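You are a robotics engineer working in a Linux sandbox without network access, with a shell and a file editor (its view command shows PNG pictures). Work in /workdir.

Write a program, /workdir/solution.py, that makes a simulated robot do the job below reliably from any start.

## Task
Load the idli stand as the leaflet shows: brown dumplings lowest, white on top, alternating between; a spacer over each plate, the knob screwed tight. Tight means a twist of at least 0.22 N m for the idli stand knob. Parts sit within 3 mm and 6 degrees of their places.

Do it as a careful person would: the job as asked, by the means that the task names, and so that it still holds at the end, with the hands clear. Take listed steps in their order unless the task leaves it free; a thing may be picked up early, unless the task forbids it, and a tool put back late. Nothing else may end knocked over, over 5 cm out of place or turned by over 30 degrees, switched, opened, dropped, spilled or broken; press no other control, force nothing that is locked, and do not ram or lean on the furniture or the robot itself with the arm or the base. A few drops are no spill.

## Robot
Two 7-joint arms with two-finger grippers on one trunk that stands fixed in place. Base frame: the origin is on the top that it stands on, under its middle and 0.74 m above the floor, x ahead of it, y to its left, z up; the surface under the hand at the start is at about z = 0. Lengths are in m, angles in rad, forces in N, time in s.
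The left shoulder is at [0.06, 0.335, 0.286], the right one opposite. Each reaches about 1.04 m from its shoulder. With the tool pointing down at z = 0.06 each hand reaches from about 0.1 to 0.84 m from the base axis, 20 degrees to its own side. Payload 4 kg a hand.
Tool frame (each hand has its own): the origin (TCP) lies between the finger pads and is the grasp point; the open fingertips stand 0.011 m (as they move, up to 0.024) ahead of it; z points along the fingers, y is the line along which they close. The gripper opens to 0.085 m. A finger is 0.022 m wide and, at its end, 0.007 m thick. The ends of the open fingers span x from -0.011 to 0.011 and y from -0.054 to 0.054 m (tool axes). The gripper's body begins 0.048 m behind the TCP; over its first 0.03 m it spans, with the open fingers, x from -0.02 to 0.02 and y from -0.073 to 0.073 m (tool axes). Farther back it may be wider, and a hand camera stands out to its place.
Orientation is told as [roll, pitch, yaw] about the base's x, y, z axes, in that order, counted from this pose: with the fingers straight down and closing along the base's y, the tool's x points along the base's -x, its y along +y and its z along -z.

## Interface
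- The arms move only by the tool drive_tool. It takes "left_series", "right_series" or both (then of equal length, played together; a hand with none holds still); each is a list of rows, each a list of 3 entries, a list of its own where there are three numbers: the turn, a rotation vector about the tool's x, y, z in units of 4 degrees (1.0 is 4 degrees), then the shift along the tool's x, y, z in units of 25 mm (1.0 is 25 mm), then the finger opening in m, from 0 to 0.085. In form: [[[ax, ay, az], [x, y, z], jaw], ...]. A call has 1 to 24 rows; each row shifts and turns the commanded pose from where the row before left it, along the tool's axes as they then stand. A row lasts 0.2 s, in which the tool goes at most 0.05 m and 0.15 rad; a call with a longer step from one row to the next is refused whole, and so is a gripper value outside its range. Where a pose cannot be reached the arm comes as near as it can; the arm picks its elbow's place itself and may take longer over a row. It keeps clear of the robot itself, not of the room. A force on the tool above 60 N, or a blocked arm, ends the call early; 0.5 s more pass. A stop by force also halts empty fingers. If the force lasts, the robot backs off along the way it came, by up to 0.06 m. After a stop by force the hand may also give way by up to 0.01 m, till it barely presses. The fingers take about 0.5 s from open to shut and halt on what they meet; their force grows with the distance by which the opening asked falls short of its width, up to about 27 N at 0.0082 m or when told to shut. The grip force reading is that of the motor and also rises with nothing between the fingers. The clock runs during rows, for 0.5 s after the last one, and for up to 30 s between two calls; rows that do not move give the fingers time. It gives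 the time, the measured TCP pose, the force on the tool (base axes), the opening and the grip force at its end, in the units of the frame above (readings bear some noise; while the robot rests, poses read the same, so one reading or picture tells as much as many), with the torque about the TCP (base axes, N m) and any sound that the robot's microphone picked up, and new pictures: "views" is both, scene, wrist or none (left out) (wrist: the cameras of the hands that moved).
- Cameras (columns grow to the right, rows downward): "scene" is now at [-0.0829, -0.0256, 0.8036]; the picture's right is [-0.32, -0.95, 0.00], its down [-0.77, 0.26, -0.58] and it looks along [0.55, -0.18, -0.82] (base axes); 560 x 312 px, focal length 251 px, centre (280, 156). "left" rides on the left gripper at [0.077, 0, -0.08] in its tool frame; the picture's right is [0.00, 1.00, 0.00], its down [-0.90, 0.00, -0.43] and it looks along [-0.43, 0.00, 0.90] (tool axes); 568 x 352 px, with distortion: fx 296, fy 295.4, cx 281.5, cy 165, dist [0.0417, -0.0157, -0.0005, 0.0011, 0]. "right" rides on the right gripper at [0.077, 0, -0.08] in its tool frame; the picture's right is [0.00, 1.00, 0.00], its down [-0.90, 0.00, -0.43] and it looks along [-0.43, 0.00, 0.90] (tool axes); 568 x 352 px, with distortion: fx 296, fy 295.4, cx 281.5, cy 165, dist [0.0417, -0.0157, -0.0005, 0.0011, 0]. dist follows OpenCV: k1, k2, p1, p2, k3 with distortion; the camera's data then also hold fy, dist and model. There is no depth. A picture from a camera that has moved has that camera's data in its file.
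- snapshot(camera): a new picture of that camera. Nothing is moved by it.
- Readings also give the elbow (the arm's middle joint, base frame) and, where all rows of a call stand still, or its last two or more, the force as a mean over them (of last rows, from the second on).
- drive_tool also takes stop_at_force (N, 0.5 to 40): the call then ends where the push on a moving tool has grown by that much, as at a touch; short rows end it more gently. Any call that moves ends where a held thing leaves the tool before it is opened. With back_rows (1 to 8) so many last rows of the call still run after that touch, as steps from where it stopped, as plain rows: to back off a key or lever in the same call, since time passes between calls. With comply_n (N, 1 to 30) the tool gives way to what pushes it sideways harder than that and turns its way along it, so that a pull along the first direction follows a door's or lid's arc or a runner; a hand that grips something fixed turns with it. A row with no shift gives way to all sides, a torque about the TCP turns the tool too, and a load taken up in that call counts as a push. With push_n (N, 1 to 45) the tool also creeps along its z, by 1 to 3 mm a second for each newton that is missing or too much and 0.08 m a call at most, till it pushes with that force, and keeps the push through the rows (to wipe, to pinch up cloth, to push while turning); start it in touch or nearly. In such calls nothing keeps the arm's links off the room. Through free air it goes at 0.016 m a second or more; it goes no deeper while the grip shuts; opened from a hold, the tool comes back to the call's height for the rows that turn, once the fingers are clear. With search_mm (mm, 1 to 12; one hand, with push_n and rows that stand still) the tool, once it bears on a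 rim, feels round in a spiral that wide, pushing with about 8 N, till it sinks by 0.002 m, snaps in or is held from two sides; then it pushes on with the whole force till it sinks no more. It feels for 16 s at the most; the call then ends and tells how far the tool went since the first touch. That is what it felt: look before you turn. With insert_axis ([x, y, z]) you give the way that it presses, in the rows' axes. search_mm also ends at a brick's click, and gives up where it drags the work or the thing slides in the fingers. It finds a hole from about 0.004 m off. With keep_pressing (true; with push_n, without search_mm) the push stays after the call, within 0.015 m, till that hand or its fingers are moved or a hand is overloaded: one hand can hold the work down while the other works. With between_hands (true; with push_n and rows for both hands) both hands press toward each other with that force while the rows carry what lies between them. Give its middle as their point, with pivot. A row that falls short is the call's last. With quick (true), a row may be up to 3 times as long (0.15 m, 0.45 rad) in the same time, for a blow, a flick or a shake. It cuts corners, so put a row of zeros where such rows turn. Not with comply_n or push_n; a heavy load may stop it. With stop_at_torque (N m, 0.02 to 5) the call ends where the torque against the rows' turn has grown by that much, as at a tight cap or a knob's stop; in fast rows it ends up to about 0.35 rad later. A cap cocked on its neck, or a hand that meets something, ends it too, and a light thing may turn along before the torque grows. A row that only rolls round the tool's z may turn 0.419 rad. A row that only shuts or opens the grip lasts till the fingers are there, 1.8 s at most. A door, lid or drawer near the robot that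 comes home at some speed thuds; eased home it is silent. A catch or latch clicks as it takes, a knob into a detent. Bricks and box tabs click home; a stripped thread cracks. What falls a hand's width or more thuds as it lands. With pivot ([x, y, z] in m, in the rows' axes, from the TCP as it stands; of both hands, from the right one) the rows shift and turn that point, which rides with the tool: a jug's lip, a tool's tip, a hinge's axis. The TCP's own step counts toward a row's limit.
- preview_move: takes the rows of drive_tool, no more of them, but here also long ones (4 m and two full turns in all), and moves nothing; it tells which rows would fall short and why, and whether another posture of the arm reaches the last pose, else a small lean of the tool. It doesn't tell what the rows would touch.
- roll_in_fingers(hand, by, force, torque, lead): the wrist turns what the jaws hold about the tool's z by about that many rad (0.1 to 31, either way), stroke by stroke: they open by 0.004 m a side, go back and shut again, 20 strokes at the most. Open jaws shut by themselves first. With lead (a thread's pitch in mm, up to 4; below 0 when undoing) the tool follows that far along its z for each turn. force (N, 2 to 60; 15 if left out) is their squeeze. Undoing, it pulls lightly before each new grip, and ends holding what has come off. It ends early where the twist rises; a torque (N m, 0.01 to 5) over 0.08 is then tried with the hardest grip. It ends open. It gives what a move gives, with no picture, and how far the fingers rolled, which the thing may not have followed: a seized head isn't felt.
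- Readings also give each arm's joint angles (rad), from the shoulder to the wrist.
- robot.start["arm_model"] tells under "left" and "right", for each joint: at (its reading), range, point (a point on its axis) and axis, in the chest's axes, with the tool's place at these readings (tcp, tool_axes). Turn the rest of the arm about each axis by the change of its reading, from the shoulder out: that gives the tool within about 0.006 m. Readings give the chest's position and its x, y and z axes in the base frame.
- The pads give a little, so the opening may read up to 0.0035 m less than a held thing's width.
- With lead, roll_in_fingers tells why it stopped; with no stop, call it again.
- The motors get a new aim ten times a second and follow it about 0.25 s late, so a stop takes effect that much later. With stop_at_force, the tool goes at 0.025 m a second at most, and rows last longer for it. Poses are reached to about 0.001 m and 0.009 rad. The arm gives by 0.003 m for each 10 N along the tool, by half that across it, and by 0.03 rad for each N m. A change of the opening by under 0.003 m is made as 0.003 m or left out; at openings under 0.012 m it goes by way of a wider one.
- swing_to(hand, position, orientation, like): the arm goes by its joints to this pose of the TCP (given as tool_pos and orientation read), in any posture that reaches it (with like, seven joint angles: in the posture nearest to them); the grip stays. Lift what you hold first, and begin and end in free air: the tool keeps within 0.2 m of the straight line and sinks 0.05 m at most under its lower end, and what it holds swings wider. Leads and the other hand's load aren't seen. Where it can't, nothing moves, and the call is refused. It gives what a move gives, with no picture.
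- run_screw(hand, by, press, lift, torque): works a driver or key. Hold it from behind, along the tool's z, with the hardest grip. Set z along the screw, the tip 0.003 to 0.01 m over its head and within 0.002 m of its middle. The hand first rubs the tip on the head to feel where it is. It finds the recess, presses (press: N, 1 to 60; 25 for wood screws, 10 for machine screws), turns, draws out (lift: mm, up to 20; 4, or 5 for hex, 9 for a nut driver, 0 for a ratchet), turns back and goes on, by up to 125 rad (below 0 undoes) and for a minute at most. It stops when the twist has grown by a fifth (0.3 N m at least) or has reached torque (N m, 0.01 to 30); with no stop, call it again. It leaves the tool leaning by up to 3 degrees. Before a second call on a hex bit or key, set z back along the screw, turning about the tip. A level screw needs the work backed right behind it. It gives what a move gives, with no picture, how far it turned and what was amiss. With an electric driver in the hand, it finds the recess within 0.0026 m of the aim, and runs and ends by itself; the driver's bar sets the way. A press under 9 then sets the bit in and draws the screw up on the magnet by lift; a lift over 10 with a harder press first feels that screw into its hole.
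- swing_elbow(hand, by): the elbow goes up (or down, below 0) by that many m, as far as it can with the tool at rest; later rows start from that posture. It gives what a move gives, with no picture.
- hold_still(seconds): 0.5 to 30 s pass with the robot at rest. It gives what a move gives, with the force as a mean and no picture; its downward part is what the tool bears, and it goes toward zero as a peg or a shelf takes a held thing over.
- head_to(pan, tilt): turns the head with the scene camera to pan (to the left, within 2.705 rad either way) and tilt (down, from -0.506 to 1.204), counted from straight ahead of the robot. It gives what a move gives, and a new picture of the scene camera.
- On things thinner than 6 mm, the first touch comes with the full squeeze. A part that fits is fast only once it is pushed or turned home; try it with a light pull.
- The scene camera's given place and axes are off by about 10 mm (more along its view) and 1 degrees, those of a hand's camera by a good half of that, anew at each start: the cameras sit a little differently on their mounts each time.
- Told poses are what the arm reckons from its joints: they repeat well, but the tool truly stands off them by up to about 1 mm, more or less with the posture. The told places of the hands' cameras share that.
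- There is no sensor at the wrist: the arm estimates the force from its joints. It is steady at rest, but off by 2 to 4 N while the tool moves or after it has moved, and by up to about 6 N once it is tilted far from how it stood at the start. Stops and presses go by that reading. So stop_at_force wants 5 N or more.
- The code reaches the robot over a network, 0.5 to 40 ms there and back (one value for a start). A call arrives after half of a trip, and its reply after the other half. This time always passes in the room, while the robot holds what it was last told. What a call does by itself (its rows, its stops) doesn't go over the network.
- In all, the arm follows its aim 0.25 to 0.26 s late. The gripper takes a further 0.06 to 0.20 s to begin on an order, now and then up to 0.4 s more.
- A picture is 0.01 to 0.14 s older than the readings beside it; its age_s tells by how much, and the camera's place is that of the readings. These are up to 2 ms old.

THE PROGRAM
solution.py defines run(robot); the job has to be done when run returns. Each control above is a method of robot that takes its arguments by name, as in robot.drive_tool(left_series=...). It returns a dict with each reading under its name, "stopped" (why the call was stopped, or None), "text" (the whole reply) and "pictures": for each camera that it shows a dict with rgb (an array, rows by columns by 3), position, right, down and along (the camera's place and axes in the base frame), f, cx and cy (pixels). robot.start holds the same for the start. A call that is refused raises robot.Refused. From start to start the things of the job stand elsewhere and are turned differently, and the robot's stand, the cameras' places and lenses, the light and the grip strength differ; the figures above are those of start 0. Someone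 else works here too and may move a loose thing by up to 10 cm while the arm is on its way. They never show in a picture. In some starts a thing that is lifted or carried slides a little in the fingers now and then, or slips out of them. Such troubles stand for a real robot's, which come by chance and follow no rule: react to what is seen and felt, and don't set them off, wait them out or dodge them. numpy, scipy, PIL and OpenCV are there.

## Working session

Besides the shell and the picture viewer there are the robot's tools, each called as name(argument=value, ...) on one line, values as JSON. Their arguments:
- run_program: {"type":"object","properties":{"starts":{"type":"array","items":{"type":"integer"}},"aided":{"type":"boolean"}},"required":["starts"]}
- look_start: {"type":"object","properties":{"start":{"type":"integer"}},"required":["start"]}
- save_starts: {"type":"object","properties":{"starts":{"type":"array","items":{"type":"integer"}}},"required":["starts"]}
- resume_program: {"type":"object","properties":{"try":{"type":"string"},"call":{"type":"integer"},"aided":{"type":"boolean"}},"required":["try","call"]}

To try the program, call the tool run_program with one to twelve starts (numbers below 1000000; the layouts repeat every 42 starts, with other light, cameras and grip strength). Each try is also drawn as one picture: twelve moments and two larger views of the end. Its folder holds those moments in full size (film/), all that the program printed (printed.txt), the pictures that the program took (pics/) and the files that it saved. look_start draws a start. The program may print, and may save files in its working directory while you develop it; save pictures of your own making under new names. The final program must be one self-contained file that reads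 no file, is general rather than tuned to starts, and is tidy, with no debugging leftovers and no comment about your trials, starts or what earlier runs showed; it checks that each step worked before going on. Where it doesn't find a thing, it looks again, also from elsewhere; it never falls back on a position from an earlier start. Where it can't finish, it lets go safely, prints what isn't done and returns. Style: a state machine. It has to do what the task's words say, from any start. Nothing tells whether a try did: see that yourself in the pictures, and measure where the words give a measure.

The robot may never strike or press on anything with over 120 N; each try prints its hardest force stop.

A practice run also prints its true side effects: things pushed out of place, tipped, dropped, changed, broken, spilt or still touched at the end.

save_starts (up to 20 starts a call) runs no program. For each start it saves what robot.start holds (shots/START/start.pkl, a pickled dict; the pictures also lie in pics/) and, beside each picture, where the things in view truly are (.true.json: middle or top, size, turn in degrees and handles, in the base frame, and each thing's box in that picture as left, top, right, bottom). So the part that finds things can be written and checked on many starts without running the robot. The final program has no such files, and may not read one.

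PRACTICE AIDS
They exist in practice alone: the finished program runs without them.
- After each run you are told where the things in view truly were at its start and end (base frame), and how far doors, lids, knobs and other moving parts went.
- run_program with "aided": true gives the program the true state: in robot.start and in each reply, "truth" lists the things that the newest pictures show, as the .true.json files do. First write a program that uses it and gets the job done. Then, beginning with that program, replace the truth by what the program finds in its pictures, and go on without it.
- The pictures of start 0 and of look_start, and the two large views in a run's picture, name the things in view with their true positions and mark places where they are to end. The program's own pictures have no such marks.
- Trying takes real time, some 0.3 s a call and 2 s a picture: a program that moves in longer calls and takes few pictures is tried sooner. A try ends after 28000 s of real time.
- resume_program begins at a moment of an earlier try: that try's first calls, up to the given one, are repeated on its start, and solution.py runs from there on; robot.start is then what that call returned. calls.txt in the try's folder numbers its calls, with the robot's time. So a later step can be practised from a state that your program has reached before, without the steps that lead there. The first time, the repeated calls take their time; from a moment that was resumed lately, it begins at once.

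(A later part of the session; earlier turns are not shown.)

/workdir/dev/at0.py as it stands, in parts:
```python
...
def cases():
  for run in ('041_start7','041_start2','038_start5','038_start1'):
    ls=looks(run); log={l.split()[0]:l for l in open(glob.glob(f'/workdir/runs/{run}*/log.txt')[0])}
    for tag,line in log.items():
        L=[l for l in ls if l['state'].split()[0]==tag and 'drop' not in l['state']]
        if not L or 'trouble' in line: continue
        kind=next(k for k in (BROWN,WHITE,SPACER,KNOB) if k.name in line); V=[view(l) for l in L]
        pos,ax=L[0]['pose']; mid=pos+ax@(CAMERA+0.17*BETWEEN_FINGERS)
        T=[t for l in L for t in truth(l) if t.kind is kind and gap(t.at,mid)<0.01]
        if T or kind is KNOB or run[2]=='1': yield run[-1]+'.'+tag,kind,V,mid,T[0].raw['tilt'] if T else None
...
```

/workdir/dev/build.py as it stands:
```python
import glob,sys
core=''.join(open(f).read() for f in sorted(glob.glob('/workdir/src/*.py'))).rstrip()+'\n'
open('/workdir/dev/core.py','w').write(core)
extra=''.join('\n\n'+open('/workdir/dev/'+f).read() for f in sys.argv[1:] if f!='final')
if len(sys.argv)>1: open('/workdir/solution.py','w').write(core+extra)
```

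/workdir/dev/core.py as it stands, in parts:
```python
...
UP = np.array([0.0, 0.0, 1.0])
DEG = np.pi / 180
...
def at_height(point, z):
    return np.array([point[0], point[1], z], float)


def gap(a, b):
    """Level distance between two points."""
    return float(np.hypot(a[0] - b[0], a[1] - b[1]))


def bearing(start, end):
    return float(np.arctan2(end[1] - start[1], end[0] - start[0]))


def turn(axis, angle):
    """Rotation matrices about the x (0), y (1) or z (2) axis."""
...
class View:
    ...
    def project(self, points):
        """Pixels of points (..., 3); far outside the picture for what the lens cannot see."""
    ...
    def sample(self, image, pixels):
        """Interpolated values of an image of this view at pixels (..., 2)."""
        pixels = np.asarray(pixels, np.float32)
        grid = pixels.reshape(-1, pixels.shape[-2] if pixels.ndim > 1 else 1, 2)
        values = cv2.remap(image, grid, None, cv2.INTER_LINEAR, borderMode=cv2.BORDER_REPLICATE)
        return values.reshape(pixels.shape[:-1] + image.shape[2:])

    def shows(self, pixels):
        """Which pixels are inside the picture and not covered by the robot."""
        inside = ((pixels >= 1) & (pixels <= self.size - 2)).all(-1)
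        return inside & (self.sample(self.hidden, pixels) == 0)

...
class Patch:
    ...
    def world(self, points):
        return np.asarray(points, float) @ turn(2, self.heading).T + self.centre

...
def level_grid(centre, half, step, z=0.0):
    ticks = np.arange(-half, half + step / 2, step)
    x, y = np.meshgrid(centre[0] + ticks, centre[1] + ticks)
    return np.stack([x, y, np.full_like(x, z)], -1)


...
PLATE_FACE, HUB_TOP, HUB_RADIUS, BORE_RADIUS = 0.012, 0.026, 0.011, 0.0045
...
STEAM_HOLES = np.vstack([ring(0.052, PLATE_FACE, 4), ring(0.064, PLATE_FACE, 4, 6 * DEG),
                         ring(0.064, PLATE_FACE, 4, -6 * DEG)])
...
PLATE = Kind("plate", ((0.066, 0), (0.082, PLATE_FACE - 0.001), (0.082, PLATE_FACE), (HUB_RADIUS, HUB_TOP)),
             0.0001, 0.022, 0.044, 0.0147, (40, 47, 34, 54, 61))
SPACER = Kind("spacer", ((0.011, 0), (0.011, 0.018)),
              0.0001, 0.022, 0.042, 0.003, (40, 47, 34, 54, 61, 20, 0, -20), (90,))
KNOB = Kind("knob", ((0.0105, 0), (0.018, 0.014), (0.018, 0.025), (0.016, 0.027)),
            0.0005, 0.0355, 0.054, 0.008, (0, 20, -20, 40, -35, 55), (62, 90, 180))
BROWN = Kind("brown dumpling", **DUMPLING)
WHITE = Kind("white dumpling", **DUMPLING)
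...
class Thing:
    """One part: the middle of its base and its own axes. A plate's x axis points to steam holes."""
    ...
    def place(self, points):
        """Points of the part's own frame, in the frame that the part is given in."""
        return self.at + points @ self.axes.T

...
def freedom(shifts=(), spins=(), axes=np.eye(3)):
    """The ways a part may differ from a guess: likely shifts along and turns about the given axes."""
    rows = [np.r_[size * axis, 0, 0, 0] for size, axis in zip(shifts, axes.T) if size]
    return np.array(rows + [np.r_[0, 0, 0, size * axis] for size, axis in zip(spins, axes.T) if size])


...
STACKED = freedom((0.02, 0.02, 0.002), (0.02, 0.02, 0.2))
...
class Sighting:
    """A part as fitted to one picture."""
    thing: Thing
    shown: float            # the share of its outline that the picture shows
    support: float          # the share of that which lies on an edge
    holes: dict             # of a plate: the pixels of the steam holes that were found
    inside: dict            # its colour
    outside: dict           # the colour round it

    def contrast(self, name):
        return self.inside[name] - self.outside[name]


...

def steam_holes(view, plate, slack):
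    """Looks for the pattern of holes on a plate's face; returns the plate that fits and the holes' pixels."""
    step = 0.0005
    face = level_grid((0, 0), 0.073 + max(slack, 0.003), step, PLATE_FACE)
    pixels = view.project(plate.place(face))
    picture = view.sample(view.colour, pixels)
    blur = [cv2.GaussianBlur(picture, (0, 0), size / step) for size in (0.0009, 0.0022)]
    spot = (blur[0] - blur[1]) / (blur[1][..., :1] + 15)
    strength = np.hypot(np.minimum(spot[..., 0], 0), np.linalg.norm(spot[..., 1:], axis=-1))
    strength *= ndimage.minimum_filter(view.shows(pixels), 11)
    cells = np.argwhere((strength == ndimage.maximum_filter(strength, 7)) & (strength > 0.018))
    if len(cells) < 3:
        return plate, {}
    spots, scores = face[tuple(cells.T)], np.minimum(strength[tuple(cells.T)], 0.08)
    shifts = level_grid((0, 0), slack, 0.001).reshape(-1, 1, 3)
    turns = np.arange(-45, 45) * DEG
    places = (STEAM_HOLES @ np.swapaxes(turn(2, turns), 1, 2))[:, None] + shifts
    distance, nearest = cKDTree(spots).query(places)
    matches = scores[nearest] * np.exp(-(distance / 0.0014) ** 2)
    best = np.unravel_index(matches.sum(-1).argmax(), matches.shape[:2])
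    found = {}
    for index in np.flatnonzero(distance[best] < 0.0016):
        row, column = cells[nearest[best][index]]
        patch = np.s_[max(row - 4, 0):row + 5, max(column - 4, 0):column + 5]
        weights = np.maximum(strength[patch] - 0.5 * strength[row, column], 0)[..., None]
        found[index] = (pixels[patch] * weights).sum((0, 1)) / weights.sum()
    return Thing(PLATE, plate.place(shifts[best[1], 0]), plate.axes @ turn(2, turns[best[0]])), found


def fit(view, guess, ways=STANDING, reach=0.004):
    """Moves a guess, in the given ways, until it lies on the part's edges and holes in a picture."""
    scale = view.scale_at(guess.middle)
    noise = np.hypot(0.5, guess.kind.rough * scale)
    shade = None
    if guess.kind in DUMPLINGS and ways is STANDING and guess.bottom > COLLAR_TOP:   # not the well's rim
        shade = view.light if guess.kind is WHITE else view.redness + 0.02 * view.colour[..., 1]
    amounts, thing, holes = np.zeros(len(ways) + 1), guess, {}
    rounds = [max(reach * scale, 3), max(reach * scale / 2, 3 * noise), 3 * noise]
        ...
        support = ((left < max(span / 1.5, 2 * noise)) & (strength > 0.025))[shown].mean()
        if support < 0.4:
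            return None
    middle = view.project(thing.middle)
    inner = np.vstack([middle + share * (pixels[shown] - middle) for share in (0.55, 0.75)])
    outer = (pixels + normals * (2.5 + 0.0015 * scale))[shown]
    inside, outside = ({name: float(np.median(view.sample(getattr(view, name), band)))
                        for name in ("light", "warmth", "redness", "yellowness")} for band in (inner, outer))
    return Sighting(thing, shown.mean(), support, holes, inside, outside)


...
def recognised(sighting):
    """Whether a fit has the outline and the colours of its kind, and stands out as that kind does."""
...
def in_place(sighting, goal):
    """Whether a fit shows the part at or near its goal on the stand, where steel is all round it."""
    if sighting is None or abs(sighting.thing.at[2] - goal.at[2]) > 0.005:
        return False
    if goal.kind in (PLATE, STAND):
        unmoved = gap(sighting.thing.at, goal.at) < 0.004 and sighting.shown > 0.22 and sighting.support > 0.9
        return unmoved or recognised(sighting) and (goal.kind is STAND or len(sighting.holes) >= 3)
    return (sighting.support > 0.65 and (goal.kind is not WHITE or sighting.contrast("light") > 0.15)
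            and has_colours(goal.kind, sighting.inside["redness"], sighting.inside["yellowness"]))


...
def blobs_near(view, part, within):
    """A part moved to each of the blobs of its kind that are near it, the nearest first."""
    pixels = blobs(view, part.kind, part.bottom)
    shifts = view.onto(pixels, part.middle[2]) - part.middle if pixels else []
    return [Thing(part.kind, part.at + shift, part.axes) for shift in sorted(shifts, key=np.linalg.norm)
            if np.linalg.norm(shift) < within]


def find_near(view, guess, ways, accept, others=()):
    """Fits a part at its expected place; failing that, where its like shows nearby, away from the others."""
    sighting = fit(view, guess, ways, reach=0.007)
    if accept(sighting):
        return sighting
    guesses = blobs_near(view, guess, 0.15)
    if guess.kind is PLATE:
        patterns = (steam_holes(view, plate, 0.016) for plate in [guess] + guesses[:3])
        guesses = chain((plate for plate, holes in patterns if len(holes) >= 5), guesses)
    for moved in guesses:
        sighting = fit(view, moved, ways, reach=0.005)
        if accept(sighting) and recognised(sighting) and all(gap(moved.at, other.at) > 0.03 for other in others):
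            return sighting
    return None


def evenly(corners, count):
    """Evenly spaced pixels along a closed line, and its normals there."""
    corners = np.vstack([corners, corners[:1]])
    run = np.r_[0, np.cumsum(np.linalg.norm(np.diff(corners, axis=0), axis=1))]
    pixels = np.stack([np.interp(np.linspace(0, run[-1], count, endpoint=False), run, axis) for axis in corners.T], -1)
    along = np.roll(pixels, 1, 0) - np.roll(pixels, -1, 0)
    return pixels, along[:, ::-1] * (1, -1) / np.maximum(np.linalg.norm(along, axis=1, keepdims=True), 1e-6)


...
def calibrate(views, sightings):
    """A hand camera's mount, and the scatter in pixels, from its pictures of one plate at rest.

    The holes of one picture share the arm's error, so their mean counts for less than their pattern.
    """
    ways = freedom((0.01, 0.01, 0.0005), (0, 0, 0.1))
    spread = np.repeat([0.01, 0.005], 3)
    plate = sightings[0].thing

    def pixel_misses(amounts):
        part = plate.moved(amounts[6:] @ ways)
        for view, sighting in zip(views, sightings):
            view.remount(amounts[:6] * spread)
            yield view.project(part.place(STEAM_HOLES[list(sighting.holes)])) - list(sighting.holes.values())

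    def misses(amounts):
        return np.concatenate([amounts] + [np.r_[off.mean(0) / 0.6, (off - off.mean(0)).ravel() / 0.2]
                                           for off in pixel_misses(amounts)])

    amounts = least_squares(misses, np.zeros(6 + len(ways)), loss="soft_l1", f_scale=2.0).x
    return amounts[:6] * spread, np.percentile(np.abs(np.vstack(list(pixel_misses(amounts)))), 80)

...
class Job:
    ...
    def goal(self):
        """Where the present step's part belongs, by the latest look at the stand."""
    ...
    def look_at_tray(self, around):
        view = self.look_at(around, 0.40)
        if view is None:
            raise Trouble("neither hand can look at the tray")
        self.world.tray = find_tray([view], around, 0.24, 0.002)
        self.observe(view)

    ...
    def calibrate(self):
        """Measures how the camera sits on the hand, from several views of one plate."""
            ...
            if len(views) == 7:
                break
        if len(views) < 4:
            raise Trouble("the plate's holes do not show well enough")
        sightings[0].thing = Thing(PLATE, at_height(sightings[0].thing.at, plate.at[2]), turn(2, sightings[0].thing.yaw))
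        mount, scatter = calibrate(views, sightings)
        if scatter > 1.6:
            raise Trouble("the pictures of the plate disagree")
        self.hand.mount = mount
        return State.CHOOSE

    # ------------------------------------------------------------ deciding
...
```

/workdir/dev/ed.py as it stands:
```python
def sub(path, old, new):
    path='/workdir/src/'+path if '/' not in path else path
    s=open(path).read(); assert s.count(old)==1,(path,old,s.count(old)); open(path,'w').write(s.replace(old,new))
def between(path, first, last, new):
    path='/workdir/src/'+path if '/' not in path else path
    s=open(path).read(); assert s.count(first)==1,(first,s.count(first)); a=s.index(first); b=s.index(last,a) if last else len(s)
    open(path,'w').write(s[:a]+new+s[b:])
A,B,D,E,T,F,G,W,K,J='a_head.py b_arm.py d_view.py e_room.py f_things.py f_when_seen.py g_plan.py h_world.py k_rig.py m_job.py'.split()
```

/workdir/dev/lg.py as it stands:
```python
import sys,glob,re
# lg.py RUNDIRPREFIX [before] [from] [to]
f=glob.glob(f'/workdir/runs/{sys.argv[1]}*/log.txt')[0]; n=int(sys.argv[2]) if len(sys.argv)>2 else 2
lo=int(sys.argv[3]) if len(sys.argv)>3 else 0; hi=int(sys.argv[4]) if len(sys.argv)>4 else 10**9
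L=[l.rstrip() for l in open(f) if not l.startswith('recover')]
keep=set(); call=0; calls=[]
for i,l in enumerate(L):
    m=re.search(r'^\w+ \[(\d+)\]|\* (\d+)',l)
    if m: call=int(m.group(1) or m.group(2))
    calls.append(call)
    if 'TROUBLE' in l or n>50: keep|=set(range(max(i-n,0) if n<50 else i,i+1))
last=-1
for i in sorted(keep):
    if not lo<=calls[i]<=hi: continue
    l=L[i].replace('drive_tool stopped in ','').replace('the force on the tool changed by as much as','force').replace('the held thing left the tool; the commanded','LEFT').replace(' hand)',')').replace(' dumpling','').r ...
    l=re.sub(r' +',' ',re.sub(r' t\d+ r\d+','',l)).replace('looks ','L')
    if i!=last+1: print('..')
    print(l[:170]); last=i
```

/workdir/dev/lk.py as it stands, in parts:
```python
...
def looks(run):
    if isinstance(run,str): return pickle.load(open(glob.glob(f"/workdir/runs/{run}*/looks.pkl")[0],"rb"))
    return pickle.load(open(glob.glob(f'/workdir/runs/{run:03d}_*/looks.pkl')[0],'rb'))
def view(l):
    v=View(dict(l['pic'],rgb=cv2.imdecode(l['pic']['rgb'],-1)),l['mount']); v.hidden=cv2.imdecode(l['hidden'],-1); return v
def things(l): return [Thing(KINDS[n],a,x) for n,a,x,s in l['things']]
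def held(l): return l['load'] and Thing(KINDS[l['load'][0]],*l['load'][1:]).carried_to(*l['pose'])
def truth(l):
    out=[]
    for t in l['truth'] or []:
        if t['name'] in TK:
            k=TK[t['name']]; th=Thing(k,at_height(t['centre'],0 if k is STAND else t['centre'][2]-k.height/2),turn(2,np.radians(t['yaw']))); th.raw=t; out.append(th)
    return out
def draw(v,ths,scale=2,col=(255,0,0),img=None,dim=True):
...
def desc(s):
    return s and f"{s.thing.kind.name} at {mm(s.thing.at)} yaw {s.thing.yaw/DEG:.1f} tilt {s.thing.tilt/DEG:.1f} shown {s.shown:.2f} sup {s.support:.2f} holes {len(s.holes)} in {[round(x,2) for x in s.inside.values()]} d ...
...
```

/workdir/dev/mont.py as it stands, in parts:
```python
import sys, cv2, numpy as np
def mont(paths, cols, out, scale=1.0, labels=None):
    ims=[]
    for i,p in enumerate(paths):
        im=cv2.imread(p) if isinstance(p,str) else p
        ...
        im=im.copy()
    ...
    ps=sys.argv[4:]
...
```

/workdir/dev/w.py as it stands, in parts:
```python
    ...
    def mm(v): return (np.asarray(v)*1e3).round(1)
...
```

```bash
cd /workdir/dev; python3 - <<'EOF'
from ed import *
sub(J,'''        self.hand.mount = mount
''','''        self.hand.mount = mount
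        self.look_at_tray(world.tray.centre)
''')
sub(T,"(0, 20, -20, 40, -35, 55)","(0, 20, -20, 40, -35, 55, 66)")
sub(T,"(40, 47, 34, 54, 61, 20, 0, -20)","(40, 47, 34, 54, 61, 20, 0, -20, 68)")
sub(T,"0.0147, (40, 47, 34, 54, 61))","0.0147, (40, 47, 34, 54, 61, 68))")
EOF
python3 build.py w.py; cat > d3.py <<'EOF'
from lk import *
import time
ls=looks('034_start9')
for i,l in enumerate(ls):
    if l['state']=='calibrate' and l['done']>0 and i%3==0:
        v=view(l); P=[t for t in things(l) if t.kind is PLATE]; p=max(P,key=lambda t:t.at[2]); t0=time.time()
        s=find_near(v,p,STACKED,lambda s: recognised(s) and len(s.holes)>=6); print(i,s and (mm(s.thing.at-p.at),len(s.holes)),round(time.time()-t0,1),end=' | ')
EOF
python3 d3.py; time python3 dry.py 4 20 23 13
```

```text
93 (array([ 1.3, -5.6, 15.1]), 6) 0.2 | 96 (array([-10.3,  -6.1,  18.3]), 12) 1.7 | 99 (array([-1.3, -3.3,  5.4]), 6) 0.1 | 102 (array([-2.7, -3.8, 10.1]), 6) 0.1 | 105 None 1.7 | 108 None 1.9 | 111 None 1.7 | 114 (array([-4.2, -4.2, 14.4]), 6) 0.2 | 117 (array([ 2.3, -4. , 11.5]), 6) 0.2 | 120 None 2.3 | 123 (array([-7.9,  1.3, 19.7]), 12) 1.7 | 126 (array([-7.1,  8.9, 17.2]), 12) 1.8 | 129 None 3.0 | 135 None 1.6 | 138 None 1.8 | 141 (array([-11.1,  -4.3,  17.7]), 12) 0.9 | 144 None 1.5 | 147 (array([-7.7, -8.7, 17.7]), 12) 1.7 | 150 (array([ 2.3, -3.5, 10.1]), 6) 0.2 | 153 (array([ 9.4, -1.7, 16.9]), 11) 2.4 | 156 (array([-11.8,  -2.7,  17.9]), 12) 2.0 | 159 None 2.1 | 162 None 1.3 | 165 None 1.4 | 168 (array([ 9.4,  0.2, 17.2]), 11) 1.4 | 171 None 2.1 | 174 None 2.2 | 177 (array([-3.8, -3.6, 10.5]), 6) 0.1 | 180 (array([ 9.4, -1.6, 17. ]), 11) 1.7 | 183 None 2.0 | 186 None 2.7 | 189 (array([-0. , 10.7, 17. ]), 12) 0.9 | 192 None 2.5 | 195 (array([ 9.3, -1.6, 17.6]), 10) 1.5 | 198 None 0.7 |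 201 (array([ 1.1, -7.2, 19.4]), 12) 1.5 | 204 (array([-5.4,  5.8, 20. ]), 12) 1.8 | 207 None 1.8 | 210 (array([-6.6,  3.9, 17.4]), 6) 1.5 | 213 None 1.7 | 216 None 2.5 | 219 (array([-5.7, -3.8, 15.3]), 6) 0.2 | 222 (array([ 9.4, -1.7, 16.9]), 11) 1.7 | 225 None 2.0 | 4 OK  22s worst 4.0 sw 66 rrrlllllllllrrrrllll [0.51  0.181] stage#18:knob ['knob']
20 OK  28s worst 4.1 sw 69 rrrrrlllllllllllllrr [0.326 0.129] stage#18:knob ['spacer', 'knob']
23 OK  21s worst 3.9 sw 65 rrrrrllrllllrrlllll [ 0.548 -0.04 ] ['knob']
13 OK  21s worst 4.4 sw 62 rrrrrrrrrrrrlrrrrrl [0.328 0.146] ['knob']
real	0m49.417s
user	1m32.446s
sys	0m0.256s
```

```bash
cd /workdir/dev; cat > /tmp/e.py <<'EOF'
from ed import *
between(F,'def steam_holes(','def fit(','''def steam_holes(view, plate, slack, scales=(1.0,)):
    """Looks for the pattern of holes on a plate's face; returns the plate that fits and the holes' pixels."""
    step = 0.0005
    face = level_grid((0, 0), step * np.ceil((0.072 * max(scales) + slack) / step), step, PLATE_FACE)
    pixels = view.project(plate.place(face))
    picture = view.sample(view.colour, pixels)
    blur = [cv2.GaussianBlur(picture, (0, 0), size / step) for size in (0.0009, 0.0022)]
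    spot = (blur[0] - blur[1]) / (blur[1][..., :1] + 15)
    strength = np.hypot(np.minimum(spot[..., 0], 0), np.linalg.norm(spot[..., 1:], axis=-1))
    strength *= ndimage.minimum_filter(view.shows(pixels), 11)
    peaks = (strength == ndimage.maximum_filter(strength, 7)) & (strength > 0.018)
    if peaks.sum() < 3:
        return plate, {}
    distance, nearest = ndimage.distance_transform_edt(~peaks, step, return_indices=True)
    matches = np.minimum(strength[tuple(nearest)], 0.08) * np.exp(-(distance / 0.0014) ** 2)
    shifts = level_grid((0, 0), slack, 0.001).reshape(-1, 3)
    turns = np.arange(-45, 45) * DEG
    patterns = np.multiply.outer(scales, STEAM_HOLES @ np.swapaxes(turn(2, turns), 1, 2))

    def cells(points):
        return np.round(points[..., 1::-1] / step).astype(int) @ (len(face), 1)

    places = cells(patterns)[:, :, None] + cells(shifts)[:, None] + matches.size // 2
    best = np.unravel_index(matches.ravel()[places].sum(-1).argmax(), places.shape[:3])
    found = {}
    for index in np.flatnonzero(distance.ravel()[places[best]] < 0.0016):
        row, column = nearest.reshape(2, -1)[:, places[best][index]]
        patch = np.s_[max(row - 4, 0):row + 5, max(column - 4, 0):column + 5]
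        weights = np.maximum(strength[patch] - 0.5 * strength[row, column], 0)[..., None]
        found[index] = (pixels[patch] * weights).sum((0, 1)) / weights.sum()
    middle = view.origin + (plate.place(shifts[best[2]] + PLATE_FACE * UP) - view.origin) / scales[best[0]]
    return Thing(PLATE, middle - PLATE_FACE * plate.axes[:, 2], plate.axes @ turn(2, turns[best[1]])), found


''')
between(F,'def find_near(','def evenly(','''def find_near(view, guess, ways, accept, others=()):
    """Fits a part at its expected place; failing that, where its like shows nearby, away from the others."""
    def by_holes(plate):
        plate, holes = steam_holes(view, plate, 0.016, (1.0,) if view.trusted else np.arange(0.88, 1.13, 0.02))
        return [plate] if len(holes) >= 5 else []

    first = by_holes(guess) if guess.kind is PLATE and not view.trusted else []
    sighting = fit(view, first[0], ways, 0.003) if first else fit(view, guess, ways, 0.007)
    if accept(sighting):
        return sighting
    guesses = blobs_near(view, guess, 0.15)
    if guess.kind is PLATE:
        guesses = chain(chain.from_iterable(map(by_holes, [guess] + guesses[:3])), guesses)
    for moved in guesses:
        sighting = fit(view, moved, ways, 0.005)
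        if accept(sighting) and recognised(sighting) and all(gap(moved.at, other.at) > 0.03 for other in others):
            return sighting
    return None


''')
sub(F,"    spread = np.repeat([0.01, 0.005], 3)","    spread = np.array([0.01, 0.01, 0.01, 0.006, 0.006, 0.01])")
sub(F,"    if sighting is None or abs(sighting.thing.at[2] - goal.at[2]) > 0.005:","    if sighting is None or abs(sighting.thing.at[2] - goal.at[2]) > sighting.leeway:")
sub(F,'''    outside: dict           # the colour round it
''','''    outside: dict           # the colour round it
    leeway: float           # by how much its height may be off
''')
sub(F,"holes, inside, outside)","holes, inside, outside, 0.005 if view.trusted else 0.025)")
EOF
PYTHONPATH=. python3 /tmp/e.py; python3 build.py w.py; python3 d3.py
```

```text
93 (array([ 1. , -7.1, 19.4]), 12) 0.6 | 96 (array([-10.3,  -6.2,  18.6]), 12) 0.3 | 99 (array([-6. , -4.6, 18.9]), 12) 0.4 | 102 (array([-6. , -4.5, 19.1]), 12) 0.3 | 105 (array([-7.1,  3.7, 19.7]), 12) 0.3 | 108 (array([  0.5, -10.5,  18.3]), 11) 0.5 | 111 (array([ 3.3,  9.4, 18.2]), 12) 0.5 | 114 (array([-5.9, -4.6, 19.2]), 12) 0.3 | 117 (array([ 2.1, -6.8, 19.4]), 12) 0.4 | 120 (array([ 4.8, -2.8, 20.8]), 12) 0.4 | 123 (array([-7.9,  1.4, 19.8]), 12) 0.3 | 126 (array([-7.2,  8.9, 17.5]), 12) 0.4 | 129 (array([-4.3,  5. , 21.1]), 12) 0.5 | 135 (array([ 1.7, -6.2, 19.9]), 12) 0.3 | 138 (array([ -2.8, -10.2,  18.4]), 12) 0.3 | 141 (array([-11.1,  -4.4,  18. ]), 12) 0.3 | 144 (array([-0.2,  7.1, 19.6]), 10) 0.3 | 147 (array([-7.7, -8.8, 18. ]), 12) 0.3 | 150 (array([ 2.1, -6.9, 19.4]), 12) 0.4 | 153 (array([ 9.6, -1.5, 17.5]), 11) 0.4 | 156 (array([-11.9,  -2.8,  18.2]), 12) 0.4 | 159 (array([  1. , -10.5,  18.4]), 11) 0.4 | 162 (array([ 5.2,  3. , 20.1]), 11) 0.4 | 165 (array([-9.7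,  5.2, 17.7]), 12) 0.3 | 168 (array([ 9.5,  0.3, 17.7]), 11) 0.5 | 171 (array([ 5.8,  1.8, 20.3]), 11) 0.3 | 174 (array([ 2.5,  9.3, 18. ]), 12) 0.3 | 177 (array([-6.9, -3.7, 18.8]), 12) 0.3 | 180 (array([ 9.6, -1.5, 17.6]), 11) 0.3 | 183 (array([ 5.7,  1.6, 20.3]), 12) 0.3 | 186 (array([ 3.3, -4.4, 20.8]), 12) 0.4 | 189 (array([-0.1, 10.8, 17.4]), 12) 0.3 | 192 (array([-11.2,   1.4,  18.1]), 12) 0.4 | 195 (array([ 9.4, -1.5, 18.2]), 10) 0.4 | 198 (array([ 5.7, -2.8, 20.1]), 12) 0.4 | 201 (array([ 1. , -7.3, 19.5]), 12) 0.5 | 204 (array([-5.4,  5.8, 20. ]), 12) 0.3 | 207 (array([-8.6,  6.9, 17.8]), 12) 0.3 | 210 (array([-6.1,  4.7, 19.5]), 12) 0.3 | 213 (array([ 0.6,  5.8, 20.3]), 11) 0.3 | 216 (array([ 3.5, -4.2, 20.7]), 12) 0.3 | 219 (array([-7.1, -3.8, 18.8]), 12) 0.3 | 222 (array([ 9.5, -1.6, 17.5]), 11) 0.5 | 225 (array([ 5.9,  1.9, 20.3]), 12) 0.4 | 
```

```bash
cd /workdir/dev; python3 - <<'EOF'
from lk import *
ls=looks('034_start9'); l=ls[96]
print([(t.kind.name,mm(t.at)) for t in truth(l) if t.kind in(PLATE,SPACER)]); print([(t.kind.name,mm(t.at)) for t in things(l) if t.kind in(PLATE,SPACER)])
V=[];S=[]
for l in ls[93:114:3]:
    v=view(l); p=max([t for t in things(l) if t.kind is PLATE],key=lambda t:t.at[2])
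    g=Thing(PLATE,p.at,S[0].thing.axes) if S else p
    s=find_near(v,g,STACKED,lambda s: recognised(s) and len(s.holes)>=6); V.append(v); S.append(s)
S[0].thing=Thing(PLATE,at_height(S[0].thing.at,p.at[2]),turn(2,S[0].thing.yaw))
m,sc=calibrate(V,S); print(m[:3]/DEG,mm(m[3:]),sc)
for v in V: v.trusted=True; print(mm(fit(v,p,STACKED).thing.at-p.at),end=' ')
EOF
grep -h mount ../runs/03[0-4]*/log.txt | cut -c1-80
```

```text
[('plate', array([333., 128.,  22.])), ('spacer', array([333., 128.,  92.])), ('plate', array([333., 128.,  66.])), ('plate', array([451., 546.,   0.])), ('spacer', array([120., 154.,   0.]))]
[('plate', array([461.9, 550.8,   0. ])), ('spacer', array([119.6, 155.3,   0. ])), ('plate', array([332.5, 128.7,  22. ])), ('spacer', array([332.5, 128.7,  48. ])), ('plate', array([332.5, 128.7,  66. ])), ('spacer', array([332.5, 128.7,  92. ]))]
[ 0.1 -0.3 -0.2] [-4.2  1.9 20.2] 0.568139328346831
[-0.8  0.6 -0.2] [-1.5 -0.   0.1] [-0.3  0.7 -0.7] [-0.3  0.8 -0.5] [-1.  -1.   0.1] [-1.2 -0.2  0.1] [-0.8 -0.3 -0. ]    mount [0.28, 0.01, -0.06] [-3.5 -2.  -7.2] scatter 0.37 [12, 12, 9, 12, 12, 1
   mount [0.01, 0.32, -0.25] [-3.8 -0.6 -1.3] scatter 0.81 [12, 12, 12, 12, 6, 1
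   mount [-0.08, 0.24, 0.12] [-0.8 -3.4  3.5] scatter 0.34 [12, 12, 12, 12, 12, 
   mount [0.24, -0.24, -0.19] [ 3.2 -3.   1.6] scatter 0.28 [12, 12, 12, 6, 12, 
   mount [0.02, 0.7, 0.44] [ 0.5 -2.1 -2.2] scatter 0.19 [12, 10, 12, 12, 12, 12
     * 725 drive_tool stopped in row 8 (left hand): the torque grew by the amoun
     * 730 drive_tool stopped in row 8 (left hand): the torque grew by the amoun
   mount [-0.16, -0.25, 0.45] [-10.1   1.4  -0.1] scatter 0.46 [12, 12, 10, 12, 
```

run_program(starts=[1,9,10,7], aided=true)

```text
start 1: the program ran to its end; ended at 1033 s after 588 calls; force stops 0; side effects: none; picture: runs/042_start1/film.png
truly, at the start (base frame, m): idli stand foot middle [0.226, 0.198, 0.081], turned 11.0 degrees; idli plate middle [0.218, 0.379, 0.013], turned -80.0 degrees; brass spacer middle [0.409, 0.117, 0.009], turned -147.0 degrees; ragi dumpling middle [0.269, 0.041, 0.021], turned -94.0 degrees; ragi dumpling middle [0.332, -0.031, 0.021], turned -57.0 degrees; ragi dumpling middle [0.395, -0.104, 0.021], turned -20.0 degrees; ragi dumpling middle [0.255, -0.162, 0.021], turned 17.0 degrees; idli plate middle [0.42, 0.38, 0.013], turned -70.0 degrees; brass spacer middle [0.13, -0.044, 0.009], turned 18.0 degrees; ragi dumpling middle [0.405, 0.032, 0.021], turned 54.0 degrees; rice dumpling middle [0.264, -0.027, 0.021], turned 91.0 degrees; ragi dumpling middle [0.327, -0.099, 0.021], turned 128.0 degrees; rice dumpling middle [0.391, -0.172, 0.021], turned 165.0 degrees; idli plate middle [0.24, 0.61, 0.013], turned -124.0 degrees; brass spacer middle [0.383, 0.233, 0.009], turned -159.0 degrees; rice dumpling middle [0.337, 0.037, 0.021], turned -158.0 degrees
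truly, at the end (base frame, m): idli stand foot middle [0.227, 0.199, 0.081], turned 13.0 degrees; idli plate middle [0.226, 0.199, 0.035], turned -55.0 degrees; idli plate middle [0.227, 0.199, 0.079], turned -9.0 degrees; rice dumpling middle [0.235, 0.244, 0.128], turned 167.0 degrees; idli plate middle [0.227, 0.199, 0.123], turned -55.0 degrees; rice dumpling middle [0.219, 0.154, 0.128], turned -61.0 degrees; rice dumpling middle [0.182, 0.207, 0.128], turned -144.0 degrees; rice dumpling middle [0.272, 0.191, 0.128], turned 116.0 degrees; idli stand knob middle [0.227, 0.199, 0.169], turned -49.0 degrees
CARRY: the right arm's swing was stopped (stopped (right hand): the held thing left the tool; the commanded pose is now the measured one)
CARRY: the brown dumpling does not sit in the fingers as it did
CARRY: the brown dumpling does not sit in the fingers as it did
The idli stand is loaded and its knob is tight.
tilted []
done 19 troubles 3 real 761

start 9: the program ran to its end; ended at 1252 s after 678 calls; force stops 0; side effects: none; picture: runs/042_start9/film.png
truly, at the start (base frame, m): idli stand foot middle [0.332, 0.128, 0.081], turned -93.0 degrees; idli plate middle [0.233, 0.321, 0.013], turned -103.0 degrees; brass spacer middle [0.47, 0.113, 0.009], turned -77.0 degrees; ragi dumpling middle [0.286, -0.043, 0.021], turned -86.0 degrees; ragi dumpling middle [0.359, -0.106, 0.021], turned -49.0 degrees; ragi dumpling middle [0.431, -0.169, 0.021], turned -12.0 degrees; ragi dumpling middle [0.301, -0.246, 0.021], turned 25.0 degrees; idli plate middle [0.437, 0.316, 0.013], turned -85.0 degrees; brass spacer middle [0.434, 0.198, 0.009], turned -18.0 degrees; ragi dumpling middle [0.422, -0.033, 0.021], turned 62.0 degrees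; rice dumpling middle [0.291, -0.111, 0.021], turned 99.0 degrees; ragi dumpling middle [0.364, -0.174, 0.021], turned 136.0 degrees; rice dumpling middle [0.436, -0.237, 0.021], turned 173.0 degrees; idli plate middle [0.451, 0.546, 0.013], turned 100.0 degrees; brass spacer middle [0.237, 0.142, 0.009], turned 146.0 degrees; rice dumpling middle [0.354, -0.038, 0.021], turned -150.0 degrees
truly, at the end (base frame, m): idli stand foot middle [0.335, 0.13, 0.081], turned -93.0 degrees; idli plate middle [0.335, 0.13, 0.079], turned -91.0 degrees; idli plate middle [0.335, 0.13, 0.035], turned -46.0 degrees; rice dumpling middle [0.336, 0.177, 0.128], turned 110.0 degrees; idli plate middle [0.335, 0.131, 0.123], turned 44.0 degrees; rice dumpling middle [0.29, 0.132, 0.128], turned -106.0 degrees; rice dumpling middle [0.336, 0.086, 0.128], turned -68.0 degrees; idli stand knob middle [0.335, 0.13, 0.169], turned -53.0 degrees
The idli stand is loaded and its knob is tight.
tilted []
done 19 troubles 0 real 895

start 10: the program ran to its end; ended at 1116 s after 618 calls; force stops 0; side effects: none; picture: runs/042_start10/film.png
truly, at the start (base frame, m): idli stand foot middle [0.695, 0.035, 0.081], turned -101.0 degrees; idli plate middle [0.432, 0.165, 0.013], turned 177.0 degrees; brass spacer middle [0.288, 0.043, 0.009], turned 55.0 degrees; ragi dumpling middle [0.369, -0.044, 0.021], turned 180.0 degrees; ragi dumpling middle [0.3, -0.112, 0.021], turned -143.0 degrees; ragi dumpling middle [0.232, -0.18, 0.021], turned -106.0 degrees; ragi dumpling middle [0.165, -0.044, 0.021], turned -69.0 degrees; idli plate middle [0.728, -0.16, 0.013], turned -161.0 degrees; brass spacer middle [0.311, 0.131, 0.009], turned -110.0 degrees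; ragi dumpling middle [0.368, -0.18, 0.021], turned -32.0 degrees; rice dumpling middle [0.301, -0.044, 0.021], turned 5.0 degrees; ragi dumpling middle [0.232, -0.112, 0.021], turned 42.0 degrees; rice dumpling middle [0.164, -0.18, 0.021], turned 79.0 degrees; idli plate middle [1.006, -0.195, 0.013], turned -112.0 degrees; brass spacer middle [0.573, 0.081, 0.009], turned -9.0 degrees; rice dumpling middle [0.368, -0.112, 0.021], turned 116.0 degrees
truly, at the end (base frame, m): idli plate middle [0.668, 0.058, 0.079], turned 95.0 degrees; brass spacer middle [0.668, 0.058, 0.145], turned -26.0 degrees; ragi dumpling middle [0.622, 0.054, 0.041], turned -54.0 degrees; idli plate middle [0.668, 0.058, 0.035], turned -130.0 degrees; rice dumpling middle [0.714, 0.063, 0.128], turned 110.0 degrees; idli plate middle [0.669, 0.058, 0.123], turned -40.0 degrees; rice dumpling middle [0.633, 0.088, 0.084], turned -165.0 degrees; rice dumpling middle [0.622, 0.055, 0.128], turned -99.0 degrees; rice dumpling middle [0.666, 0.104, 0.128], turned 19.0 degrees; rice dumpling middle [0.671, 0.013, 0.128], turned 28.0 degrees; idli stand knob middle [0.668, 0.059, 0.169], turned -174.0 degrees; leaflet middle [0.53, -0.369, 0.133], turned 178.0 degrees
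PICK: the brown dumpling is not where it was
CARRY: the white dumpling does not sit in the fingers as it did
CARRY: the white dumpling does not sit in the fingers as it did
The idli stand is loaded and its knob is tight.
tilted []
done 19 troubles 3 real 795

start 7: the program ran to its end; ended at 1277 s after 668 calls; force stops 0; side effects: none; picture: runs/042_start7/film.png
truly, at the start (base frame, m): idli stand foot middle [0.357, 0.189, 0.081], turned -171.0 degrees; idli plate middle [0.225, 0.401, 0.013], turned -89.0 degrees; brass spacer middle [-0.005, 0.121, 0.009], turned 167.0 degrees; ragi dumpling middle [0.256, -0.007, 0.021], turned -84.0 degrees; ragi dumpling middle [0.331, -0.068, 0.021], turned -47.0 degrees; ragi dumpling middle [0.405, -0.129, 0.021], turned -10.0 degrees; ragi dumpling middle [0.276, -0.21, 0.021], turned 27.0 degrees; idli plate middle [0.42, 0.38, 0.013], turned -70.0 degrees; brass spacer middle [0.124, 0.107, 0.009], turned 66.0 degrees; ragi dumpling middle [0.392, 0.007, 0.021], turned 64.0 degrees; rice dumpling middle [0.263, -0.074, 0.021], turned 101.0 degrees; ragi dumpling middle [0.337, -0.135, 0.021], turned 138.0 degrees; rice dumpling middle [0.411, -0.197, 0.021], turned 175.0 degrees; idli plate middle [0.184, 0.666, 0.013], turned -101.0 degrees; brass spacer middle [0.173, 0.043, 0.009], turned 159.0 degrees; rice dumpling middle [0.324, 0.0, 0.021], turned -148.0 degrees
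truly, at the end (base frame, m): idli stand foot middle [0.356, 0.19, 0.081], turned -173.0 degrees; idli plate middle [0.357, 0.19, 0.079], turned -96.0 degrees; brass spacer middle [0.356, 0.19, 0.145], turned 94.0 degrees; ragi dumpling middle [0.385, 0.154, 0.084], turned -94.0 degrees; idli plate middle [0.357, 0.19, 0.035], turned -51.0 degrees; rice dumpling middle [0.354, 0.145, 0.128], turned 8.0 degrees; ragi dumpling middle [0.327, 0.226, 0.084], turned 88.0 degrees; rice dumpling middle [0.403, 0.186, 0.128], turned 163.0 degrees; idli plate middle [0.356, 0.191, 0.123], turned -50.0 degrees; rice dumpling middle [0.392, 0.219, 0.084], turned -55.0 degrees; rice dumpling middle [0.311, 0.194, 0.128], turned -117.0 degrees; rice dumpling middle [0.36, 0.236, 0.128], turned 118.0 degrees; idli stand knob middle [0.356, 0.19, 0.169], turned -29.0 degrees
CARRY: the right arm's swing was stopped (stopped (right hand): the held thing left the tool; the commanded pose is now the measured one)
PICK: the white dumpling slipped
INSPECT: there is no white dumpling where one seemed to lie
The idli stand is loaded and its knob is tight.
tilted []
done 19 troubles 3 real 909
```

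```bash
cd /workdir/dev; cat > sm.py <<'EOF'
import sys,glob,re
for f in sorted(glob.glob(f'/workdir/runs/{sys.argv[1]}*/log.txt')):
    s=open(f).read(); W=[float(x) for x in re.findall(r'INWELL (\S+)',s)]
    t=[float(x) for x in re.findall(r'goal-truth .*? tilt\d+/(\S+)',s)]
    n={k:len(re.findall(rf'^{k} ',s,re.M)) for k in('search','inspect','calibrate','locate','put_back')}
    print(f.split('/')[3],'inwell',len(W),'max',max(W,default=0),'mean %.1f'%(sum(W)/max(len(W),1)),'tilt',max(t,default=0),{k:v for k,v in n.items() if v},'dabs',len(re.findall(r'force on the tool changed',s)),'scatter',re.findall(r'scatter (\S+)',s))
EOF
python3 sm.py 042; for s in 1 10 7; do echo == $s; python3 lg.py 042_start$s/ 2 2>/dev/null || python3 - <<EOF
import subprocess,re
src=open('lg.py').read().replace("{sys.argv[1]}*/","{sys.argv[1]}/")
open('lg.py','w').write(src)
EOF
done; sed -i 's/{run}\*\/looks/{run}\/looks/' lk.py; sed -i "s/{run}\*\/log/{run}\/log/" at0.py; for s in 1 10 7; do echo == $s; python3 lg.py 042_start$s 2; done
```

```text
042_start1 inwell 9 max 2.7 mean 1.2 tilt 0.0 {'search': 3, 'inspect': 1, 'calibrate': 1, 'put_back': 1} dabs 12 scatter ['0.29']
042_start10 inwell 9 max 2.4 mean 0.9 tilt 0.0 {'search': 1, 'inspect': 1, 'calibrate': 2, 'put_back': 1} dabs 13 scatter ['0.30', '0.25']
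042_start7 inwell 10 max 64.6 mean 7.4 tilt 0.0 {'search': 1, 'inspect': 4, 'calibrate': 2} dabs 13 scatter ['0.22', '0.87']
042_start9 inwell 11 max 2.1 mean 1.1 tilt 0.0 {'search': 2, 'calibrate': 2} dabs 13 scatter ['0.31', '0.38']
== 1
== 10
..
check [181] L42-42 goal-truth [-0.2 -0.8 -0.5] top [-0.3 -0.7 -0. ] yaw0.1 INWELL 0.2
choose [182] L43-42 #5 brown right lean 10/10 cost 3.9 from [329.6 152. 0. ] to [670.7 13.5 24. ] -> PICK
pick [182] L43-43 TROUBLE the brown is not where it was []
..
 hold 0.0343 0.7
 load 69 False before [-1.2 -0.5 0.2] after [-1.2 -0.5 0.2] w 0.0343 1.0
carry [340] L69-69 TROUBLE the white does not sit in the fingers as it did []
 load 70 False before [-1.3 -0. -0. ] after [-1.3 -0. -0. ] w 0.0343 0.5
 load 71 False before [-0.3 -0. -0.7] after [-0.3 -0. -0.7] w 0.0343 0.7
carry [346] L71-71 TROUBLE the white does not sit in the fingers as it did []
== 7
..
left_wrist_torque: [-0.36, 0.
 * 306 swing_to stopped (right): LEFT pose is n [ 337.6 -136.6 125.3] F [0.2, -0.7, -0.5] Tz -0.24 w 0.0329 1.4
carry [305] L67-66 TROUBLE the right arm's swing was stopped (stopped (right): LEFT pose is now the measured one) []
..
 hold 0.0344 1.1
 * 467 row 7 (right): LEFT [263.2 -74.1 126.4] F [0.6, 0.5, -1.1] Tz -0.08 w 0.0341 0.1
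pick [457] L99-99 TROUBLE the white slipped []
..
check [508] L111-111 goal-truth [-13.8 32.5 43.5] top [-0.8 -0.6 -0. ] yaw-0.6 
choose [510] L112-111 #15 white right lean 20/20 cost 3.4 from [ 269.1 -142.2 4. ] to [310. 191.5 112. ] -> INSPECT
inspect [510] L112-114 TROUBLE there is no white where one seemed to lie []
== 1
..
left_wrist_torque: [0.15,
 * 177 swing_to stopped (right): LEFT pose is n [318.7 96.4 187.2] F [-1.0, 0.9, -0.3] Tz 0.04 w 0.0345 0.2
carry [176] L39-38 TROUBLE the right arm's swing was stopped (stopped (right): LEFT pose is now the measured one) []
..
 hold 0.0345 0.5
 load 60 False before [ 1.4 -0.8 -0. ] after [ 1.4 -0.8 -0. ] w 0.0341 0.9
carry [288] L60-60 TROUBLE the brown does not sit in the fingers as it did []
 load 61 False before [ 1.2 -0.9 -0.1] after [ 1.2 -0.9 -0.1] w 0.0341 0.6
 load 62 False before [ 1.1 -1.4 -0.8] after [ 1.1 -1.4 -0.8] w 0.0341 0.6
carry [294] L62-62 TROUBLE the brown does not sit in the fingers as it did []
== 10
..
check [181] L42-42 goal-truth [-0.2 -0.8 -0.5] top [-0.3 -0.7 -0. ] yaw0.1 INWELL 0.2
choose [182] L43-42 #5 brown right lean 10/10 cost 3.9 from [329.6 152. 0. ] to [670.7 13.5 24. ] -> PICK
pick [182] L43-43 TROUBLE the brown is not where it was []
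..
 hold 0.0343 0.7
 load 69 False before [-1.2 -0.5 0.2] after [-1.2 -0.5 0.2] w 0.0343 1.0
carry [340] L69-69 TROUBLE the white does not sit in the fingers as it did []
 load 70 False before [-1.3 -0. -0. ] after [-1.3 -0. -0. ] w 0.0343 0.5
 load 71 False before [-0.3 -0. -0.7] after [-0.3 -0. -0.7] w 0.0343 0.7
carry [346] L71-71 TROUBLE the white does not sit in the fingers as it did []
== 7
..
left_wrist_torque: [-0.36, 0.
 * 306 swing_to stopped (right): LEFT pose is n [ 337.6 -136.6 125.3] F [0.2, -0.7, -0.5] Tz -0.24 w 0.0329 1.4
carry [305] L67-66 TROUBLE the right arm's swing was stopped (stopped (right): LEFT pose is now the measured one) []
..
 hold 0.0344 1.1
 * 467 row 7 (right): LEFT [263.2 -74.1 126.4] F [0.6, 0.5, -1.1] Tz -0.08 w 0.0341 0.1
pick [457] L99-99 TROUBLE the white slipped []
..
check [508] L111-111 goal-truth [-13.8 32.5 43.5] top [-0.8 -0.6 -0. ] yaw-0.6 
choose [510] L112-111 #15 white right lean 20/20 cost 3.4 from [ 269.1 -142.2 4. ] to [310. 191.5 112. ] -> INSPECT
inspect [510] L112-114 TROUBLE there is no white where one seemed to lie []
```

```bash
cd /workdir/dev; python3 - <<'EOF'
from lk import *
ims=[]
for run,idx in (('042_start1',(60,61)),('042_start10',(69,70))):
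    ls=looks(run)
    for i in idx:
        l=ls[i]; v=view(l); h=held(l); along=turn(2,bearing((0,0),l['pose'][1][:,1]))
        s=fit(v,h,freedom((0.0005,0.001,0.002),(),along),0.003); print(run,i,desc(s))
        ims.append(draw(v,[s.thing if s else h],2)[330:704,400:730])
ls=looks('042_start10'); l=ls[42]; v=view(l); g=Thing(BROWN,np.array([.3296,.152,0])); print(desc(fit(v,g)))
a=draw(v,[g],1.16); l=looks('042_start7')[112]; b=draw(view(l),[t for t in things(l) if t.kind is WHITE],1.16)
top=np.hstack(ims); bot=np.hstack([a,b]); w=min(top.shape[1],bot.shape[1])
cv2.imwrite('m1.png',np.vstack([top[:,:w],bot[:,:w]])[...,::-1])
EOF
grep -h INWELL ../runs/042*/log.txt | sed 's/.*goal-truth//; s/tilt0.0.0//g' | awk '$NF>1.7'; python3 lg.py 042_start7 99 440 530 | cut -c1-150
```

```text
042_start1 60 None
042_start1 61 None
042_start10 69 white dumpling at [701.9  28.2 193.5] yaw 100.7 tilt 0.2 shown 0.67 sup 0.78 holes 0 in [5.1, 0.16, 0.03, 0.09] dl -0.05 dw 0.04
042_start10 70 white dumpling at [702.1  28.9 202.1] yaw 100.6 tilt 0.2 shown 0.67 sup 0.78 holes 0 in [5.07, 0.16, 0.03, 0.09] dl 0.01 dw 0.02
brown dumpling at [329.3 152.1   0. ] yaw 5.5 tilt 0.0 shown 0.50 sup 0.75 holes 0 in [4.39, 0.62, 0.32, -0.01] dl -0.43 dw 0.31
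 [ 3.4  0.9 -0.5] tilt0/0 top [ 1.  -0.4  0. ] yaw-0.1 tilt0/0 INWELL 2.7
 [-2.7 -0.1 -0.5] tilt0/0 top [-0.5 -1.1 -0. ] yaw0.1 tilt0/0 INWELL 2.4
 [-1.   1.4 -0.5] tilt0/0 top [-0.9 -0.5 -0. ] yaw0.2 tilt0/0 INWELL 1.8
 [-2.  -0.5  0.5] tilt0/0 top [-0.9 -0.6 -0. ] yaw-0.6 tilt0/0 INWELL 64.6
 [ 0.6  1.9 -0.5] tilt0/0 top [1.  0.2 0. ] yaw0.7 tilt0/0 INWELL 2.1
 [ 0.9  2.1 -0.5] tilt0/0 top [0.6 0.5 0. ] yaw0.7 tilt0/0 INWELL 2.0
..
carry [442] L97-97 top err [-0.1 -0.9 -0. ] yaw-0.6 
 * 446 row 6 (right): force [360.7 183.3 180.1] F [-0.5, 1.2, -0.3] Tz 0.01 w 0.022 40.9
 * 453 row 1 (right): force [360.4 183.8 164.3] F [-0.5, 1.4, -0.5] Tz 0.0 w 0.022 41.0
thread [444] L98-97 plate/spacer [360.4 183.7 234.4]
check [456] L98-98 goal-truth [-2.1 0.4 0. ] top [-1.1 -0.6 -0. ] yaw-0.7 
choose [457] L99-98 #14 white right lean 10/10 cost 3.0 from [262.8 -73.6 4. ] to [310. 191.5 112. ] -> PICK
 part err [-0.7 -0.4 -0.5] 
 hold 0.0344 1.1
 * 467 row 7 (right): LEFT [263.2 -74.1 126.4] F [0.6, 0.5, -1.1] Tz -0.08 w 0.0341 0.1
pick [457] L99-99 TROUBLE the white slipped []
 load 100 False before [-1.6 9.8 95.3] after [-1.6 9.8 95.3] w 0.0341 0.1
choose [475] L101-100 #14 white right lean 20/20 cost 3.4 from [ 268.5 -142.1 4. ] to [310. 191.5 112. ] -> PICK
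 part err [ 5.1 -58.2 -0.5] 
 hold 0.0347 1.2
 load 102 True before [-13.7 32.6 124.2] after [-14.1 32.4 125.2] w 0.0347 1.0
carry [485] L102-102 top err [-1.1 -0.6 -0. ] yaw-0.7 
check [493] L104-104 goal-truth [-2.1 -0. 0. ] top [-1.1 -1. -0. ] yaw-0.7 
choose [494] L105-104 #14 white right lean 20/20 cost 3.4 from [ 269.1 -142.2 4. ] to [310. 191.5 112. ] -> INSPECT
inspect [494] L105-107 white [263.4 -83.4 16. ] [-0.6 0.6 -0.5] 
choose [502] L108-107 #14 white right lean 20/20 cost 3.4 from [ 269.1 -142.2 4. ] to [310. 191.5 112. ] -> INSPECT
inspect [502] L108-110 white [310.5 191.1 124. ] [-13.5 32.1 43.5] 
choose [508] L111-110 #14 white right lean 20/20 cost 3.4 from [ 269.1 -142.2 4. ] to [310. 191.5 112. ] -> CHECK
check [508] L111-111 goal-truth [-13.8 32.5 43.5] top [-0.8 -0.6 -0. ] yaw-0.6 
choose [510] L112-111 #15 white right lean 20/20 cost 3.4 from [ 269.1 -142.2 4. ] to [310. 191.5 112. ] -> INSPECT
inspect [510] L112-114 TROUBLE there is no white where one seemed to lie []
choose [521] L115-114 #15 white right lean 10/10 cost 3.0 from [262.5 -82.7 4. ] to [354.1 143.4 112. ] -> PICK
 part err [-0.7 0.2 -0.5] 
 hold 0.0344 1.1
 load 116 True before [-1. 0.4 -0.2] after [-2. -0.4 0.2] w 0.0344 1.5
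```

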